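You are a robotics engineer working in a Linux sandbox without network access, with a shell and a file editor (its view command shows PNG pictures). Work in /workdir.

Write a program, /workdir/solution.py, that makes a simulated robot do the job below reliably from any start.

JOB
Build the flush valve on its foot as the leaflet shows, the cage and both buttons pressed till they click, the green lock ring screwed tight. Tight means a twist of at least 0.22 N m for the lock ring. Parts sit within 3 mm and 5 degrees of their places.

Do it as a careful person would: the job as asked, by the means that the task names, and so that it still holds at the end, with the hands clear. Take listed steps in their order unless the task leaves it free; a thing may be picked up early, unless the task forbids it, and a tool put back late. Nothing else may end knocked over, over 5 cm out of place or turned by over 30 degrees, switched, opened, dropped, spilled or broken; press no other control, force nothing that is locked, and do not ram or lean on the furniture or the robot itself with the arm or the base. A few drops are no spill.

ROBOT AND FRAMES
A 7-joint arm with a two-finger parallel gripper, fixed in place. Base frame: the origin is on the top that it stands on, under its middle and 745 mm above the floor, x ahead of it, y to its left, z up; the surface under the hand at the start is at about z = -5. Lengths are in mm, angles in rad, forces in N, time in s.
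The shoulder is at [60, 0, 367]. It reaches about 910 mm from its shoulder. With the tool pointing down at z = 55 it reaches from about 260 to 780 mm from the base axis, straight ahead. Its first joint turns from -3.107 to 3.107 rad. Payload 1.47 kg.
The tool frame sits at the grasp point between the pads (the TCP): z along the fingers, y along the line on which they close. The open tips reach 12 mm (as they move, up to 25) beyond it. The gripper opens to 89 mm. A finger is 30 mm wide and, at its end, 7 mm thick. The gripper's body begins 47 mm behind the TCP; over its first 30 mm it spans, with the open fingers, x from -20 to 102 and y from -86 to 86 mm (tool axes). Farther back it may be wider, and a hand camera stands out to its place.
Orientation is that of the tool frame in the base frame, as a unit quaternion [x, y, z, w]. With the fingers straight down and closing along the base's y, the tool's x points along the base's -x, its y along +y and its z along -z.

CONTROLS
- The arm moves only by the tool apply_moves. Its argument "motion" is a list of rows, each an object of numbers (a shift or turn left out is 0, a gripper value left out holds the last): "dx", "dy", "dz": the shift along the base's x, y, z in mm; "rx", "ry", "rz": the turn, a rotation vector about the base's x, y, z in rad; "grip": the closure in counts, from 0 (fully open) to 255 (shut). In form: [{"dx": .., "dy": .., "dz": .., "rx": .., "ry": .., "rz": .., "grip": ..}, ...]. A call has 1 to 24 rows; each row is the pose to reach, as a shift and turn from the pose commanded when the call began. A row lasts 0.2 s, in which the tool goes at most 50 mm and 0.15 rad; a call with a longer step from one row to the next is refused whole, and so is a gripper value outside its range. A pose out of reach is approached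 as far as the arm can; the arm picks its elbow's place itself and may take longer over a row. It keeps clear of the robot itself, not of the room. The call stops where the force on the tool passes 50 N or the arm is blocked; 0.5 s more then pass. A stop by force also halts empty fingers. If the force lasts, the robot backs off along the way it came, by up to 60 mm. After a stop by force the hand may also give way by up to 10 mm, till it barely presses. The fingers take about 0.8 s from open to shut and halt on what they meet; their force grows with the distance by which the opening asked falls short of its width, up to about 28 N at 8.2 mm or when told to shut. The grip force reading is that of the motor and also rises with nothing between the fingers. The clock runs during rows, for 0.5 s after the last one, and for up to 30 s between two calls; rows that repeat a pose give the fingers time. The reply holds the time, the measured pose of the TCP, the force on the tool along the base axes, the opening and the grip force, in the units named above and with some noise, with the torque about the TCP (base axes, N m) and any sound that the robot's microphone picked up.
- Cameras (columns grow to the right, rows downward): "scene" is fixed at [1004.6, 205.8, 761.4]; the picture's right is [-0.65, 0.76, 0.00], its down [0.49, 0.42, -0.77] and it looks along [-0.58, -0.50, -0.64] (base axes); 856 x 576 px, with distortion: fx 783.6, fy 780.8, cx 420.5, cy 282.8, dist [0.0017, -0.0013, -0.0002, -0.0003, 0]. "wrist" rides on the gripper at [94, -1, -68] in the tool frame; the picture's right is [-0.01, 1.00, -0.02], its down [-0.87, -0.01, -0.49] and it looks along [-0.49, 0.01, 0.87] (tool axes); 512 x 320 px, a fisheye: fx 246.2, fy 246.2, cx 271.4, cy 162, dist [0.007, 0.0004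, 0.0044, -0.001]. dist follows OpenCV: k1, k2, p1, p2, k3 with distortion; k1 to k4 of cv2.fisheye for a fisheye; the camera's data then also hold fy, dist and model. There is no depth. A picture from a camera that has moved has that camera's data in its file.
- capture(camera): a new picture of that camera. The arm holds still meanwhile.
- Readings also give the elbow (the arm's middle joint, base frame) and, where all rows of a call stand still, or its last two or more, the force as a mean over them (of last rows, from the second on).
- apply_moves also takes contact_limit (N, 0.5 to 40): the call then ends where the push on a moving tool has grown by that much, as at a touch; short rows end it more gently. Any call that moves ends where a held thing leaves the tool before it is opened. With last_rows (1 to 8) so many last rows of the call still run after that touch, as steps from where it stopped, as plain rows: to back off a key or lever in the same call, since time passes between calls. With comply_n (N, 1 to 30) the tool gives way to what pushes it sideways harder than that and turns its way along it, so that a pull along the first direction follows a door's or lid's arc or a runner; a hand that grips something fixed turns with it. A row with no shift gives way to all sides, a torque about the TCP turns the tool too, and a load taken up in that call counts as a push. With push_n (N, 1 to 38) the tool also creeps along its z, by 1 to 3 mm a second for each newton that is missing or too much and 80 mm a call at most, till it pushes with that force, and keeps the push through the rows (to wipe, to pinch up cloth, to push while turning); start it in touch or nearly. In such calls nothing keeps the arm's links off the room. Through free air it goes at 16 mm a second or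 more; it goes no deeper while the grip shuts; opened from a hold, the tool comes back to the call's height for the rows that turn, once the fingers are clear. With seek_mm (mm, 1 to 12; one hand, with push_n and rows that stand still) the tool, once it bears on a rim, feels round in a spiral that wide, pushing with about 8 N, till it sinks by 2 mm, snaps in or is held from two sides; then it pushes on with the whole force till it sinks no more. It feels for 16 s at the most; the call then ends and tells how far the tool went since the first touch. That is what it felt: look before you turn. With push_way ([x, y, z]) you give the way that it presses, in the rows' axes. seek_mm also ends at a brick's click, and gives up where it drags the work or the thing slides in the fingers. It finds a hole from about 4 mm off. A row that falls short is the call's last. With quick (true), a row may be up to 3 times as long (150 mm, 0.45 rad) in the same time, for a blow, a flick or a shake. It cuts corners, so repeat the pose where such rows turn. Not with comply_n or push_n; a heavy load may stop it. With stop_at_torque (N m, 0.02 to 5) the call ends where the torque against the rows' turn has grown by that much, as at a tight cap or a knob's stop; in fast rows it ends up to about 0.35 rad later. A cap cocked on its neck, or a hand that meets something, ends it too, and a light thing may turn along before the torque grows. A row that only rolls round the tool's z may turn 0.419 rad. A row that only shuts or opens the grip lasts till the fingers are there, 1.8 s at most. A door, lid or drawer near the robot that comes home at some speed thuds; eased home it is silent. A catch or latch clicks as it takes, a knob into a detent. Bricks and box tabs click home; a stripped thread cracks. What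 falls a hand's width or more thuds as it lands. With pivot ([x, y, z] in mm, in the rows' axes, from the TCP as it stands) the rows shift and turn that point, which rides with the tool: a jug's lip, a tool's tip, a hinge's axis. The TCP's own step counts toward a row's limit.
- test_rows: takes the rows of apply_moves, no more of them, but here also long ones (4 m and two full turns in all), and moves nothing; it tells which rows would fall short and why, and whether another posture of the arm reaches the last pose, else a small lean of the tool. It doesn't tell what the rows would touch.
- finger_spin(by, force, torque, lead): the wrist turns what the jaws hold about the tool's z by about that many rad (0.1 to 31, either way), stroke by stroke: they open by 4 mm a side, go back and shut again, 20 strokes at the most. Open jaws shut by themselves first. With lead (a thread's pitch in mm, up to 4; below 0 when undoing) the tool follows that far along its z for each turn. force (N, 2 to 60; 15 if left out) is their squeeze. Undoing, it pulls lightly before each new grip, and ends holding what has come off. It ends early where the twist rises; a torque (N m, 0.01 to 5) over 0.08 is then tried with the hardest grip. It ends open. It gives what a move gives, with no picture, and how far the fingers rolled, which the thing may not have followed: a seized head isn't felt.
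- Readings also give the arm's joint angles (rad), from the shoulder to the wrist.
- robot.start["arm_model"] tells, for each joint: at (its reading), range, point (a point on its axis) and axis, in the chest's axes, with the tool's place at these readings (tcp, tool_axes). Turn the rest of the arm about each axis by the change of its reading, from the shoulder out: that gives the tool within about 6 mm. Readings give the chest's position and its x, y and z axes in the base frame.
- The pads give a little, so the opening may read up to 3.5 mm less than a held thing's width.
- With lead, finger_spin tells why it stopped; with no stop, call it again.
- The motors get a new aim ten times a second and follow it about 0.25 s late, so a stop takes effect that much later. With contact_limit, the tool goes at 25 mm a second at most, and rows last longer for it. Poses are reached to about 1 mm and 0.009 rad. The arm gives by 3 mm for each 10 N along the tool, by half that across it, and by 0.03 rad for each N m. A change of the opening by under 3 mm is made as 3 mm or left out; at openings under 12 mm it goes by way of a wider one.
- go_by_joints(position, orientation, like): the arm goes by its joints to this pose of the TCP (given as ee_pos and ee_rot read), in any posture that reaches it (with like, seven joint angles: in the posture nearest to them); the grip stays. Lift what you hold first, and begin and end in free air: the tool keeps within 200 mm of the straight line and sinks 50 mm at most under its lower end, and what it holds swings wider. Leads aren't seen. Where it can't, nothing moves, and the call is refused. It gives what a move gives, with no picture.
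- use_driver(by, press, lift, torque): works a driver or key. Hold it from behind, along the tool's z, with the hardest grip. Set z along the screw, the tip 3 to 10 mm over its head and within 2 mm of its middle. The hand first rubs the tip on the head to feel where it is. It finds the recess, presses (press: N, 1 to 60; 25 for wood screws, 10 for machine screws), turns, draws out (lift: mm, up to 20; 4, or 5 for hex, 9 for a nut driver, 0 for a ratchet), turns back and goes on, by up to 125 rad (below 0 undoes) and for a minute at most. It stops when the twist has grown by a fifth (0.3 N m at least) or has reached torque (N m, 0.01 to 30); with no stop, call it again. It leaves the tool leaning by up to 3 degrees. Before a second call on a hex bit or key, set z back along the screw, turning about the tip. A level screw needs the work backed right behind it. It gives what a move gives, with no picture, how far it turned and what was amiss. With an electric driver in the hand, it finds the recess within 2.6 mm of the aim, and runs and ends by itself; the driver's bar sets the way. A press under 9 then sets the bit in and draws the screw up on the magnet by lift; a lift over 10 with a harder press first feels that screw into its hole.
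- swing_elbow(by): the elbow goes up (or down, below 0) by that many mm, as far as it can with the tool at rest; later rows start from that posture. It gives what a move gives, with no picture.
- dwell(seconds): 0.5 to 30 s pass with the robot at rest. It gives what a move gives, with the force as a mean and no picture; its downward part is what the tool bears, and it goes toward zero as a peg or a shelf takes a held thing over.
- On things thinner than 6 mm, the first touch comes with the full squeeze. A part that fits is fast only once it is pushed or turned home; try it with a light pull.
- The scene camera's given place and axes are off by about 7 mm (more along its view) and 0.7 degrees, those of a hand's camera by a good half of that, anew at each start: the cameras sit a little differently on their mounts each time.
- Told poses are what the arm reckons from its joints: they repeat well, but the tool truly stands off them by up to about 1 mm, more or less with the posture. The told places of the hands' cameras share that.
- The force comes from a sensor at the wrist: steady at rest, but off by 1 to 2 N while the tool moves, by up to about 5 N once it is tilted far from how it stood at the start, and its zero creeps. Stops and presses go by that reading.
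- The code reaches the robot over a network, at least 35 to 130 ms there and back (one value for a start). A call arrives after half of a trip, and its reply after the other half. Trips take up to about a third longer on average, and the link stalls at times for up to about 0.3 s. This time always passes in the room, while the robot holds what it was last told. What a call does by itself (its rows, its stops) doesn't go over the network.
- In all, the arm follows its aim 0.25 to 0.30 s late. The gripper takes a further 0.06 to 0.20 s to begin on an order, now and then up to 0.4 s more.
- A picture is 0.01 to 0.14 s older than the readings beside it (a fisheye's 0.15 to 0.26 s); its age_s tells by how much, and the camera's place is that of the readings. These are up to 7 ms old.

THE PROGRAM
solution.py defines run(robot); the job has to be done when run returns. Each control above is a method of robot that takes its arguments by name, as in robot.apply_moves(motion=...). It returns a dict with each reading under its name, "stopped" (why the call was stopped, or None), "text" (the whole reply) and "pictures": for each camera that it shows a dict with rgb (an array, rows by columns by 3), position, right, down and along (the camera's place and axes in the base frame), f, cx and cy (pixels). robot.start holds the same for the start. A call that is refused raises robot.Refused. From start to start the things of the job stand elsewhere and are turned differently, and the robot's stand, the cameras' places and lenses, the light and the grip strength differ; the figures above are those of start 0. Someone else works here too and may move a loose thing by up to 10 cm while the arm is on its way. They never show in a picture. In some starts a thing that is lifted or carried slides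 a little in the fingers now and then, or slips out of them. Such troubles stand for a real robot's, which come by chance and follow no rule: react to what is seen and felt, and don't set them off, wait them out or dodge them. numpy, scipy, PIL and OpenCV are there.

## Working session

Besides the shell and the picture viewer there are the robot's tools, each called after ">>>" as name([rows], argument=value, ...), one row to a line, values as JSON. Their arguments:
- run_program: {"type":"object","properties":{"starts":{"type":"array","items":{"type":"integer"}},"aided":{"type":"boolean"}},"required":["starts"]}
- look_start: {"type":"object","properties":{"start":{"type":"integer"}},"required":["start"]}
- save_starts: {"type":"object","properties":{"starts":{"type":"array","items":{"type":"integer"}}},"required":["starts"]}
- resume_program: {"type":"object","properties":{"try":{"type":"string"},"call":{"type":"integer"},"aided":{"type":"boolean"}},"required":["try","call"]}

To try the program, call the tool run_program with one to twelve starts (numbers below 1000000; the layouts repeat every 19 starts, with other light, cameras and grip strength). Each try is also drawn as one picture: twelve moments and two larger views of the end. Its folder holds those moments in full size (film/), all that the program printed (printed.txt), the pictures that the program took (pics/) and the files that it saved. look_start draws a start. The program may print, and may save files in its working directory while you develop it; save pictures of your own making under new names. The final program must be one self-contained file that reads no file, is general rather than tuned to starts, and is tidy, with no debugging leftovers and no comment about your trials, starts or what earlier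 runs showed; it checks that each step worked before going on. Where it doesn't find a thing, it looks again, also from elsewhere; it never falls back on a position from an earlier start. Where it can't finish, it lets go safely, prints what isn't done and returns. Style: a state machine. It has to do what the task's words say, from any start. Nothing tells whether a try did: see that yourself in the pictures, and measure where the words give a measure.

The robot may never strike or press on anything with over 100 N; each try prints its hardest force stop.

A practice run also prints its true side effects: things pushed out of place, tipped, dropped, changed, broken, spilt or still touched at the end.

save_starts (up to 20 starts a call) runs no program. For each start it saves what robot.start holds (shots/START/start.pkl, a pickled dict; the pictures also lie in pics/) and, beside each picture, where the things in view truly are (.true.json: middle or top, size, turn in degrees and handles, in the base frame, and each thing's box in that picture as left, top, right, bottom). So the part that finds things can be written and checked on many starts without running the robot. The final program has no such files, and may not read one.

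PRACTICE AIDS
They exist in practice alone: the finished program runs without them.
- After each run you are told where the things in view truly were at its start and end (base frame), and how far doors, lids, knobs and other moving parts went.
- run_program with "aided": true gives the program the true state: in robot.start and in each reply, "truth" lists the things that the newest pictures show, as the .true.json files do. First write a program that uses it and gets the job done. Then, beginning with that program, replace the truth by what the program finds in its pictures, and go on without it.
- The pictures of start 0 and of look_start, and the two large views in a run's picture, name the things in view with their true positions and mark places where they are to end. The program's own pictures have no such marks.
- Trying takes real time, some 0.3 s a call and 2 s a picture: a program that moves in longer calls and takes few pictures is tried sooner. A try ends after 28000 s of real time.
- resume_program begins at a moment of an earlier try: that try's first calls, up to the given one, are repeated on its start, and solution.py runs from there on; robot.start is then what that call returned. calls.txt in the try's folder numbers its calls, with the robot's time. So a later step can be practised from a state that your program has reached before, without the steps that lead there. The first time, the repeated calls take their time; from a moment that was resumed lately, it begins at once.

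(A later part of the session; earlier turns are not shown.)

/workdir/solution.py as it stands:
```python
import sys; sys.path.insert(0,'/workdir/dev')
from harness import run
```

```bash
cd /workdir && grep -H -A2 DRIFT runs/082*/log.txt | cut -c1-220; ./sm '082*'; cat runs/079_start10352/printed.txt
```

```text
runs/082_start10352/log.txt:DRIFT 1.75 [ 0.93  0.22 -1.74  2.51  0.38  0.74 -2.57]
runs/082_start10352/log.txt-way 367.00 spare 27.61 46.47 q [-0.79 -0.47  0.    2.37 -0.    1.24  0.  ]
runs/082_start10352/log.txt-   # 201 apply {'n': 20} 410.80 [304.8, -246.7, 350.8] F [0.0, -0.1, -0.1] o 64.40 
--
runs/082_start10352/log.txt:DRIFT 2.33 [-2.19 -0.66  2.18  1.91 -0.04  1.24  0.64]
runs/082_start10352/log.txt-way 367.00 spare 31.47 46.47 q [-0.79 -0.47  0.    2.37 -0.    1.24  0.  ]
runs/082_start10352/log.txt-   # 337 apply {'n': 12} 729.60 [298.5, -241.8, 367.6] F [-0.7, -0.1, 0.0] o 0.00 
--
runs/082_start9210/log.txt:DRIFT at hover 0.40 [-0.05  0.01 -0.39  2.99  0.05  0.14 -0.92]
runs/082_start9210/log.txt-   # 130 go_by {} 250.40 [288.6, -114.9, 95.2] F [-0.5, -0.1, -0.3] o 72.10 
runs/082_start9210/log.txt-   # 131 apply {'n': 4} 251.80 [288.0, -114.9, 84.9] F [-0.4, 0.0, -0.2] o 72.10 
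## 082_start10352
26 seal mount 17: L0.97 H0.60/0.76 f37.2 f37.1 s-1.1 f-1.1 V0.84/0.88/0.5 
47 tube mount 28: L0.65 H0.61/0.64 f9.1 f8.7 s-1.5 f-1.1 V0.63/0.79/-1.5 
69 float mount 48: 
   !pick the fingers met something 
81 float mount 48: L0.96 H0.80/0.79 f0.4 V0.64/0.93/0.3 
100 cage stand 58: L0.45 H0.58/0.70 H0.51/0.71 d-0.2 
123 cage mount 37: L0.90 thud 
   !carry the part slipped out of the fingers 
138 cage stand 58: L0.91 H0.67/0.67 d1.7 
159 cage mount 37: L0.90 H0.64/0.74 f1.3 snap V0.79/0.80/1.4 
185 bracket mount 54: L0.81 H0.39/0.80 SLID(2,3) f2.8 V0.77/0.86/2.8 
207 ring mount 49: L0.94 H0.89/0.95 f16.6 f16.5 s5.7 f5.6 spin-0.9 spin-1.1 spin-0.9 spin-1.1 spin-1.2 spin-0.3T V0.84/0.99/-0.1 S0.82/2.2 
261 half mount 15: L0.96 H0.79/0.90 f13.8 f1.9 t-0.1 snap V0.79/0.75/1.3 
290 full mount 21: L0.66 
   !carry the part slipped out of the fingers 
325 full mount 21: L0.79 thud 
   !carry the part slipped out of the fingers 
344 full mount 21: L0.85 H0.65/0.84 f13.2 f0.9 t0.0 snap V0.82/0.59/0.1
## 082_start12005
26 seal mount 17: L0.94 
   !pick the valve seal is squeezed out of round from this side 
40 seal mount 17: L0.94 H0.70/0.74 f37.5 f37.5 s-1.3 f-1.3 V0.86/0.87/1.6 
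61 tube mount 28: L0.66 H0.56/0.64 f-0.3 V0.64/0.76/-0.3 
79 float mount 48: L0.97 H0.80/0.79 f0.3 V0.66/0.91/-0.6 
98 cage stand 58: L0.53 H0.69/0.77 H0.69/0.81 d-0.6 
120 cage mount 37: L0.93 H0.77/0.75 f1.4 snap V0.83/0.80/0.8 
146 bracket fetch 54: L0.85 H0.54/0.83 SLID(2,1) d1.8 
165 bracket mount 54: L0.81 H0.58/0.80 f23.2 f17.0 f16.9 s-0.1 f-0.1 V0.77/0.84/1.1 
188 ring mount 49: L0.99 H0.86/0.85 f16.3 f5.9 spin-1.2 spin-0.7 spin-1.2 spin-1.0 spin-1.3 spin0.0T V0.85/0.98/-0.0 S0.89/0.3 
240 half mount 15: L0.97 H0.86/0.88 f14.4 f14.1 s1.3 f1.3 t-0.1 snap V0.78/0.74/-0.1 
271 full mount 21: L0.22 H0.80/0.85 f-0.3 t0.1 snap V0.81/0.71/-0.6
## 082_start301
26 seal mount 17: L0.00 
   !pick the valve seal has moved 
39 seal mount 17: L0.97 H0.83/0.77 f37.2 f37.1 s-2.3 f-2.3 V0.79/0.87/0.9 
60 tube mount 28: L0.81 H0.64/0.66 f-0.6 V0.80/0.74/0.4 
78 float mount 48: L0.97 H0.78/0.78 f0.5 V0.67/0.91/0.6 
97 cage stand 58: L0.54 H0.81/0.76 H0.80/0.80 d1.1 
119 cage mount 37: L0.91 H0.72/0.70 f1.4 snap V0.82/0.76/-0.8 
144 bracket mount 54: L0.81 H0.61/0.80 f0.3 V0.77/0.85/1.1 
163 ring mount 49: L0.99 H0.79/0.88 f5.9 spin-1.0 spin-1.0 spin-1.3 spin-1.2 spin-0.9 spin-0.4T V0.86/0.96/-0.5 S0.85/-1.6 
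213 half mount 15: L0.93 H0.72/0.84 f1.1 t0.2 snap V0.81/0.77/0.4 
243 full mount 21: L0.25 H0.68/0.87 f11.8 f-0.1 t0.2 snap V0.78/0.88/-0.8
## 082_start9210
26 seal mount 17: L0.96 H0.83/0.84 f33.9 f32.7 s-1.2 f-1.3 V0.83/0.84/-0.5 
47 tube mount 28: L0.52 H0.67/0.71 f-0.5 V0.62/0.73/-0.6 
65 float mount 48: L0.98 H0.77/0.83 f0.2 V0.68/0.96/-0.3 
85 cage stand 58: L0.95 H0.72/0.72 d0.6 
106 cage mount 37: L0.94 H0.71/0.72 f1.2 snap V0.82/0.75/-0.1 
129 bracket mount 54: L0.87 H0.54/0.75 SLID(2,2) f1.4 V0.77/0.85/0.6 
148 ring mount 49: L0.99 H0.75/0.88 f5.8 spin-1.0 spin-1.3 spin-1.1 spin-0.1 spin-1.0 spin-0.1T V0.84/0.99/-0.5 S0.76/-0.1 
197 half mount 15: L0.96 H0.86/0.86 f13.9 f13.8 s-1.5 f-1.5 t0.2 snap V0.77/0.72/-0.1 
231 full mount 21: L0.74 thud 
   !carry the part slipped out of the fingers 
246 full mount 21: L0.75 H0.76/0.84 f15.5 f15.3 s0.9 f0.9 t-0.1 snap V0.85/0.73/1.3
pick: the part slipped out of the fingers
carry: the arm fell short
carry: the arm fell short
carry: the arm fell short
carry: the arm fell short
approach: the button bracket cannot be made out
inspect: the arm fell short
approach: the arm fell short
approach: the arm fell short
approach: the arm fell short
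insert: the half flush button does not go in
insert: the part slipped out of the fingers
locate: the half flush button is nowhere to be seen
locate: the half flush button is nowhere to be seen
locate: the half flush button is nowhere to be seen
Not done: half flush button, full flush button
```

```bash
cd /workdir && ./build && grep -nE 'log\(|DBG|open\(|pickle|truth' solution.py; cp solution.py dev/solution_ctx9a.py; python3 -m pyflakes solution.py 2>/dev/null | head; sed -n 1,40p solution.py
```

```text
1947 solution.py
536:        light, logs = rgb.mean(2), np.log(rgb + 8)
"""Builds the flush valve on its foot: seal, tube, float, cage, bracket, lock ring and buttons.

The parts are found by fitting their shapes to the pictures of both cameras. Each one is taken
(stood up or fetched nearer first, where that is needed), looked at in the fingers, lowered to
its seat by touch, pressed or screwed home, and checked. Job, at the end, is the state machine.
"""
import contextlib
import functools
import itertools
import re
from collections import Counter, namedtuple

import cv2
import numpy as np
from numpy.linalg import inv, norm
from scipy.optimize import least_squares
from scipy.spatial.transform import Rotation

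# ---------------------------------------------------------------- geometry

UP = np.array([0.0, 0.0, 1.0])


def unit(v):
    v = np.asarray(v, float)
    return v / (norm(v, axis=-1, keepdims=True) + 1e-12)


def rot(vector):
    return cv2.Rodrigues(np.asarray(vector, float))[0]


def rotvec(matrix):
    return Rotation.from_matrix(matrix).as_rotvec()


def pose(position=(0, 0, 0), axes=None):
    frame = np.eye(4)
    frame[:3, 3] = position
    if axes is not None:
```

>>> run_program(starts=[13003,13104,13205,13306,13407,13508,13609,13710,13811,13912,14013,14114])

```text
start 13003: the program ran to its end; ended at 620 s after 311 calls; force stops 0; side effects: none; picture: runs/083_start13003/film.png
truly, at the start (base frame, mm): valve seal middle [545.0, 228.0, 0.0], turned -79.0 degrees; overflow tube middle [692.0, 106.0, 45.0], turned 36.0 degrees; float middle [616.0, 293.0, 7.0], turned 37.0 degrees; button bracket middle [468.0, -50.0, 3.0], turned -146.0 degrees; valve cage middle [425.0, 145.0, 19.0], turned 137.0 degrees; lock ring middle [268.0, -53.0, 5.0], turned -108.0 degrees; full flush button middle [599.0, 128.0, 1.0], turned 161.0 degrees; half flush button middle [735.0, 275.0, -1.0], turned -27.0 degrees
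truly, at the end (base frame, mm): valve seal middle [530.0, 58.0, 32.0], turned -78.0 degrees; overflow tube middle [530.0, 58.0, 80.0], turned 39.0 degrees; button bracket middle [521.0, 67.0, 107.0], turned -133.0 degrees; valve cage middle [527.0, 60.0, 71.0], turned -133.0 degrees; lock ring middle [530.0, 58.0, 118.0], turned -113.0 degrees; full flush button middle [505.0, 96.0, 133.0], turned 48.0 degrees; half flush button middle [490.0, 80.0, 133.0], turned 89.0 degrees
pick: the valve seal is squeezed out of round from this side
pick: the part slipped out of the fingers
The flush valve is built.

start 13104: the program ran to its end; ended at 538 s after 256 calls; force stops 0; side effects: none; picture: runs/083_start13104/film.png
truly, at the start (base frame, mm): valve seal middle [483.0, -274.0, 5.0], turned 99.0 degrees; overflow tube middle [267.0, -31.0, 50.0], turned -170.0 degrees; float middle [371.0, -45.0, 11.0], turned -62.0 degrees; button bracket middle [215.0, -240.0, 7.0], turned -161.0 degrees; valve cage middle [155.0, -279.0, 24.0], turned -6.0 degrees; lock ring middle [510.0, -106.0, 9.0], turned 86.0 degrees; full flush button middle [601.0, -289.0, 5.0], turned 144.0 degrees; half flush button middle [633.0, -25.0, 3.0], turned -28.0 degrees; leaflet middle [375.0, -447.0, 130.0], turned 179.0 degrees; button stand middle [595.0, -218.0, 10.0], turned -153.0 degrees
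truly, at the end (base frame, mm): valve seal middle [335.0, -175.0, 37.0], turned 101.0 degrees; overflow tube middle [335.0, -175.0, 85.0], turned -169.0 degrees; button bracket middle [335.0, -162.0, 111.0], turned -180.0 degrees; valve cage middle [335.0, -172.0, 75.0], turned -179.0 degrees; lock ring middle [335.0, -175.0, 122.0], turned 83.0 degrees; full flush button middle [346.0, -131.0, 137.0], turned 4.0 degrees; half flush button middle [323.0, -131.0, 137.0], turned 20.0 degrees; leaflet middle [375.0, -447.0, 130.0], turned 179.0 degrees; button stand middle [595.0, -218.0, 10.0], turned -153.0 degrees
The flush valve is built.

start 13205: the program ran to its end; ended at 560 s after 273 calls; force stops 0; side effects: none; picture: runs/083_start13205/film.png
truly, at the start (base frame, mm): valve seal middle [470.0, -300.0, 0.0], turned -91.0 degrees; overflow tube middle [632.0, -485.0, 45.0], turned -149.0 degrees; float middle [476.0, -178.0, 7.0], turned -116.0 degrees; button bracket middle [340.0, -104.0, 3.0], turned -23.0 degrees; valve cage middle [206.0, -423.0, 19.0], turned -98.0 degrees; lock ring middle [217.0, -298.0, 5.0], turned 122.0 degrees; full flush button middle [747.0, -338.0, 1.0], turned -124.0 degrees; half flush button middle [291.0, -217.0, -1.0], turned 147.0 degrees; leaflet middle [307.0, -573.0, 125.0], turned -180.0 degrees
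truly, at the end (base frame, mm): valve seal middle [348.0, -304.0, 32.0], turned -96.0 degrees; overflow tube middle [348.0, -304.0, 80.0], turned -154.0 degrees; button bracket middle [349.0, -292.0, 107.0], turned 175.0 degrees; valve cage middle [348.0, -301.0, 71.0], turned 175.0 degrees; lock ring middle [348.0, -304.0, 118.0], turned 113.0 degrees; full flush button middle [363.0, -261.0, 133.0], turned -85.0 degrees; half flush button middle [340.0, -260.0, 133.0], turned 44.0 degrees; leaflet middle [307.0, -573.0, 125.0], turned -180.0 degrees
The flush valve is built.

start 13306: the program ran to its end; ended at 673 s after 309 calls; force stops 1, the hardest at 50 N; side effects: none; picture: runs/083_start13306/film.png
truly, at the start (base frame, mm): valve seal middle [539.0, -203.0, 3.0], turned 139.0 degrees; overflow tube middle [484.0, -282.0, 48.0], turned 95.0 degrees; float middle [312.0, -58.0, 10.0], turned 154.0 degrees; button bracket middle [177.0, -139.0, 6.0], turned 172.0 degrees; valve cage middle [204.0, -272.0, 24.0], turned -33.0 degrees; lock ring middle [409.0, -293.0, 8.0], turned -5.0 degrees; full flush button middle [336.0, -187.0, 4.0], turned 48.0 degrees; half flush button middle [457.0, -163.0, 2.0], turned 64.0 degrees
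truly, at the end (base frame, mm): valve seal middle [313.0, -257.0, 35.0], turned 136.0 degrees; overflow tube middle [312.0, -257.0, 83.0], turned 89.0 degrees; button bracket middle [313.0, -245.0, 110.0], turned 175.0 degrees; valve cage middle [313.0, -254.0, 74.0], turned 174.0 degrees; lock ring middle [312.0, -257.0, 121.0], turned -77.0 degrees; full flush button middle [328.0, -215.0, 136.0], turned 16.0 degrees; half flush button middle [305.0, -213.0, 136.0], turned 67.0 degrees; leaflet middle [232.0, -475.0, 128.0], turned 169.0 degrees
pick: the valve seal is squeezed out of round from this side
The flush valve is built.

start 13407: the program ran to its end; ended at 631 s after 291 calls; force stops 0; side effects: none; picture: runs/083_start13407/film.png
truly, at the start (base frame, mm): valve seal middle [381.0, 152.0, 4.0], turned 84.0 degrees; overflow tube middle [213.0, -46.0, 49.0], turned -91.0 degrees; float middle [106.0, -292.0, 10.0], turned -65.0 degrees; button bracket middle [216.0, -189.0, 6.0], turned 83.0 degrees; valve cage middle [479.0, -47.0, 23.0], turned 32.0 degrees; lock ring middle [268.0, 54.0, 8.0], turned -116.0 degrees; full flush button middle [482.0, 74.0, 4.0], turned 81.0 degrees; half flush button middle [463.0, 235.0, 2.0], turned -140.0 degrees; leaflet middle [485.0, -318.0, 129.0], turned -145.0 degrees; button stand middle [649.0, 125.0, 9.0], turned -106.0 degrees
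truly, at the end (base frame, mm): valve seal middle [349.0, -75.0, 36.0], turned 85.0 degrees; overflow tube middle [348.0, -75.0, 84.0], turned -95.0 degrees; button bracket middle [340.0, -66.0, 110.0], turned -139.0 degrees; valve cage middle [347.0, -73.0, 74.0], turned -139.0 degrees; lock ring middle [349.0, -75.0, 121.0], turned -168.0 degrees; full flush button middle [328.0, -35.0, 136.0], turned 50.0 degrees; half flush button middle [311.0, -50.0, 136.0], turned 76.0 degrees; leaflet middle [485.0, -318.0, 129.0], turned -145.0 degrees
pick: the valve seal has moved
pick: the valve seal is squeezed out of round from this side
The flush valve is built.

start 13508: the program ran to its end; ended at 623 s after 294 calls; force stops 0; side effects: none; picture: runs/083_start13508/film.png
truly, at the start (base frame, mm): valve seal middle [525.0, 31.0, 6.0], turned 154.0 degrees; overflow tube middle [457.0, 167.0, 51.0], turned 168.0 degrees; float middle [308.0, -316.0, 13.0], turned 157.0 degrees; button bracket middle [378.0, -261.0, 9.0], turned -144.0 degrees; valve cage middle [96.0, -285.0, 26.0], turned -155.0 degrees; lock ring middle [219.0, -133.0, 11.0], turned 171.0 degrees; full flush button middle [507.0, -155.0, 7.0], turned -19.0 degrees; half flush button middle [689.0, -43.0, 5.0], turned -21.0 degrees; leaflet middle [557.0, -349.0, 131.0], turned -135.0 degrees; button stand middle [621.0, 45.0, 12.0], turned -120.0 degrees
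truly, at the end (base frame, mm): valve seal middle [366.0, -139.0, 38.0], turned 150.0 degrees; overflow tube middle [366.0, -139.0, 86.0], turned 162.0 degrees; button bracket middle [358.0, -130.0, 113.0], turned -140.0 degrees; valve cage middle [364.0, -137.0, 77.0], turned -140.0 degrees; lock ring middle [366.0, -139.0, 124.0], turned 161.0 degrees; full flush button middle [347.0, -98.0, 139.0], turned 51.0 degrees; half flush button middle [329.0, -113.0, 139.0], turned -24.0 degrees; leaflet middle [557.0, -349.0, 131.0], turned -135.0 degrees
pick: the valve seal has moved
pick: the valve seal is squeezed out of round from this side
The flush valve is built.

start 13609: the program ran to its end; ended at 642 s after 297 calls; force stops 0; side effects: none; picture: runs/083_start13609/film.png
truly, at the start (base frame, mm): valve seal middle [387.0, -176.0, 2.0], turned 75.0 degrees; overflow tube middle [215.0, 97.0, 47.0], turned -161.0 degrees; float middle [509.0, 61.0, 9.0], turned 171.0 degrees; button bracket middle [690.0, 15.0, 5.0], turned -127.0 degrees; valve cage middle [761.0, -121.0, 21.0], turned 129.0 degrees; lock ring middle [603.0, -253.0, 7.0], turned 0.0 degrees; full flush button middle [508.0, 256.0, 3.0], turned -26.0 degrees; half flush button middle [526.0, -11.0, 1.0], turned 143.0 degrees; button stand middle [367.0, 140.0, 8.0], turned -69.0 degrees
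truly, at the end (base frame, mm): valve seal middle [601.0, -56.0, 34.0], turned 80.0 degrees; overflow tube middle [601.0, -56.0, 82.0], turned -156.0 degrees; button bracket middle [593.0, -66.0, 109.0], turned -39.0 degrees; valve cage middle [598.0, -59.0, 73.0], turned -40.0 degrees; lock ring middle [600.0, -57.0, 120.0], turned -3.0 degrees; full flush button middle [564.0, -83.0, 135.0], turned 137.0 degrees; half flush button middle [582.0, -97.0, 135.0], turned -89.0 degrees; button stand middle [367.0, 140.0, 8.0], turned -69.0 degrees
pick: the button bracket has moved
The flush valve is built.

start 13710: the program ran to its end; ended at 636 s after 303 calls; force stops 0; side effects: none; picture: runs/083_start13710/film.png
truly, at the start (base frame, mm): valve seal middle [477.0, 572.0, -2.0], turned 144.0 degrees; overflow tube middle [167.0, 488.0, 43.0], turned -102.0 degrees; float middle [207.0, 431.0, 5.0], turned 42.0 degrees; button bracket middle [200.0, 329.0, 1.0], turned -83.0 degrees; valve cage middle [382.0, 304.0, 19.0], turned 124.0 degrees; lock ring middle [340.0, 671.0, 3.0], turned 52.0 degrees; full flush button middle [295.0, 521.0, -1.0], turned 73.0 degrees; half flush button middle [618.0, 525.0, -3.0], turned 71.0 degrees; leaflet middle [542.0, 235.0, 123.0], turned -132.0 degrees
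truly, at the end (base frame, mm): valve seal middle [342.0, 385.0, 30.0], turned 145.0 degrees; overflow tube middle [342.0, 386.0, 78.0], turned -100.0 degrees; button bracket middle [333.0, 393.0, 105.0], turned -133.0 degrees; valve cage middle [339.0, 387.0, 69.0], turned -133.0 degrees; lock ring middle [342.0, 385.0, 116.0], turned 45.0 degrees; full flush button middle [317.0, 423.0, 131.0], turned 44.0 degrees; half flush button middle [302.0, 406.0, 131.0], turned 73.0 degrees; leaflet middle [542.0, 235.0, 123.0], turned -132.0 degrees
pick: the valve seal is squeezed out of round from this side
insert: the button bracket does not go in
The flush valve is built.

start 13811: the program ran to its end; ended at 566 s after 254 calls; force stops 0; side effects: none; picture: runs/083_start13811/film.png
truly, at the start (base frame, mm): valve seal middle [202.0, -291.0, 0.0], turned -136.0 degrees; overflow tube middle [571.0, -131.0, 45.0], turned -112.0 degrees; float middle [711.0, -140.0, 7.0], turned 6.0 degrees; button bracket middle [438.0, -223.0, 3.0], turned -174.0 degrees; valve cage middle [263.0, -26.0, 19.0], turned 126.0 degrees; lock ring middle [27.0, -155.0, 5.0], turned -137.0 degrees; full flush button middle [428.0, -51.0, 1.0], turned 54.0 degrees; half flush button middle [502.0, -103.0, -1.0], turned 64.0 degrees; leaflet middle [315.0, -433.0, 125.0], turned 177.0 degrees; button stand middle [577.0, -241.0, 6.0], turned 161.0 degrees
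truly, at the end (base frame, mm): valve seal middle [314.0, -176.0, 32.0], turned -134.0 degrees; overflow tube middle [314.0, -176.0, 80.0], turned -111.0 degrees; button bracket middle [314.0, -164.0, 107.0], turned -180.0 degrees; valve cage middle [314.0, -174.0, 71.0], turned -179.0 degrees; lock ring middle [314.0, -177.0, 118.0], turned -137.0 degrees; full flush button middle [325.0, -133.0, 133.0], turned 4.0 degrees; half flush button middle [302.0, -133.0, 133.0], turned 48.0 degrees; leaflet middle [315.0, -433.0, 125.0], turned 177.0 degrees; button stand middle [577.0, -241.0, 6.0], turned 161.0 degrees
The flush valve is built.

start 13912: the program ran to its end; ended at 545 s after 263 calls; force stops 0; side effects: none; picture: runs/083_start13912/film.png
truly, at the start (base frame, mm): valve seal middle [727.0, -209.0, -2.0], turned -178.0 degrees; overflow tube middle [664.0, -335.0, 43.0], turned -27.0 degrees; float middle [275.0, -365.0, 5.0], turned -122.0 degrees; button bracket middle [498.0, -195.0, 1.0], turned -122.0 degrees; valve cage middle [312.0, -197.0, 17.0], turned 145.0 degrees; lock ring middle [599.0, -194.0, 3.0], turned 54.0 degrees; full flush button middle [624.0, -251.0, -1.0], turned 100.0 degrees; half flush button middle [404.0, -326.0, -3.0], turned 138.0 degrees
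truly, at the end (base frame, mm): valve seal middle [510.0, -321.0, 30.0], turned -174.0 degrees; overflow tube middle [510.0, -321.0, 78.0], turned -22.0 degrees; button bracket middle [510.0, -308.0, 105.0], turned -178.0 degrees; valve cage middle [510.0, -317.0, 69.0], turned -177.0 degrees; lock ring middle [510.0, -320.0, 116.0], turned 47.0 degrees; full flush button middle [520.0, -276.0, 131.0], turned 72.0 degrees; half flush button middle [497.0, -277.0, 131.0], turned 73.0 degrees
The flush valve is built.

start 14013: the program ran to its end; ended at 593 s after 271 calls; force stops 0; side effects: none; picture: runs/083_start14013/film.png
truly, at the start (base frame, mm): valve seal middle [554.0, 62.0, 6.0], turned 42.0 degrees; overflow tube middle [551.0, -31.0, 51.0], turned 143.0 degrees; float middle [178.0, -177.0, 13.0], turned -46.0 degrees; button bracket middle [256.0, 5.0, 9.0], turned 118.0 degrees; valve cage middle [307.0, -236.0, 26.0], turned -89.0 degrees; lock ring middle [445.0, -191.0, 11.0], turned 93.0 degrees; full flush button middle [525.0, 185.0, 7.0], turned 66.0 degrees; half flush button middle [811.0, -87.0, 5.0], turned -44.0 degrees; button stand middle [670.0, 101.0, 12.0], turned -88.0 degrees
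truly, at the end (base frame, mm): valve seal middle [418.0, -82.0, 38.0], turned 37.0 degrees; overflow tube middle [418.0, -82.0, 86.0], turned 137.0 degrees; button bracket middle [410.0, -73.0, 113.0], turned -143.0 degrees; valve cage middle [416.0, -80.0, 77.0], turned -141.0 degrees; lock ring middle [418.0, -82.0, 124.0], turned 83.0 degrees; full flush button middle [400.0, -41.0, 139.0], turned 49.0 degrees; half flush button middle [382.0, -55.0, 139.0], turned -49.0 degrees; leaflet middle [563.0, -354.0, 132.0], turned -139.0 degrees
The flush valve is built.

start 14114: the program ran to its end; ended at 669 s after 323 calls; force stops 0; side effects: none; picture: runs/083_start14114/film.png
truly, at the start (base frame, mm): valve seal middle [767.0, -108.0, 7.0], turned 153.0 degrees; overflow tube middle [501.0, -97.0, 52.0], turned -33.0 degrees; float middle [614.0, -75.0, 14.0], turned -19.0 degrees; button bracket middle [250.0, 25.0, 10.0], turned 52.0 degrees; valve cage middle [413.0, 180.0, 26.0], turned 49.0 degrees; lock ring middle [362.0, -18.0, 12.0], turned -77.0 degrees; full flush button middle [641.0, 94.0, 8.0], turned 103.0 degrees; half flush button middle [761.0, 54.0, 6.0], turned 17.0 degrees; leaflet middle [478.0, -288.0, 132.0], turned -174.0 degrees
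truly, at the end (base frame, mm): valve seal middle [496.0, 4.0, 39.0], turned 155.0 degrees; overflow tube middle [496.0, 4.0, 87.0], turned -27.0 degrees; button bracket middle [495.0, 16.0, 114.0], turned -174.0 degrees; valve cage middle [496.0, 7.0, 78.0], turned -173.0 degrees; lock ring middle [496.0, 4.0, 125.0], turned -72.0 degrees; full flush button middle [503.0, 49.0, 140.0], turned 55.0 degrees; half flush button middle [480.0, 46.0, 140.0], turned 25.0 degrees; leaflet middle [478.0, -288.0, 132.0], turned -174.0 degrees
pick: the valve seal has moved
carry: the part slipped out of the fingers
carry: the part slipped out of the fingers
The flush valve is built.
```

```bash
cd /workdir && ls runs/083_start13306; head -5 runs/083_start13306/calls.txt | cut -c1-250; grep -n -i -E "50 N|force stop|passes|blocked" runs/083_start13306/calls.txt | cut -c1-300 | head; for r in runs/083_*; do echo $r $(grep -c finger_spin $r/calls.txt); done; cmp solution.py dev/solution_ctx9a.py && echo same
```

```text
calls.txt
film
film.png
pics
printed.txt
solution.py
1 0.1 s capture
2 28.3 s apply_moves
3 31.9 s go_by_joints
4 34.2 s apply_moves
5 34.3 s capture
runs/083_start13003 6
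runs/083_start13104 6
runs/083_start13205 6
runs/083_start13306 6
runs/083_start13407 6
runs/083_start13508 6
runs/083_start13609 6
runs/083_start13710 6
runs/083_start13811 6
runs/083_start13912 6
runs/083_start14013 6
runs/083_start14114 6
same
```

View /workdir/runs/083_start13306/film.png

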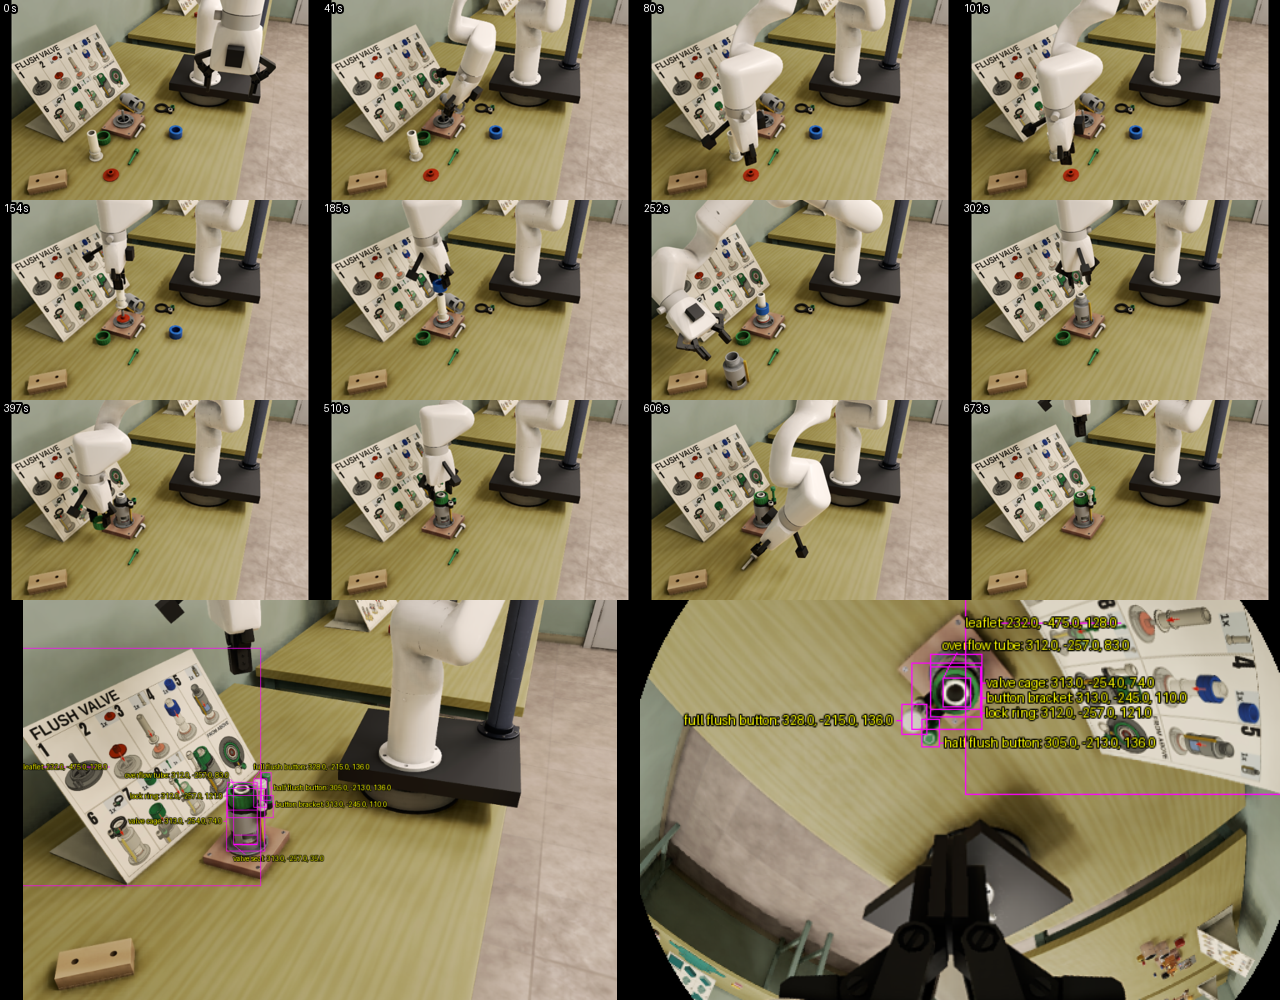

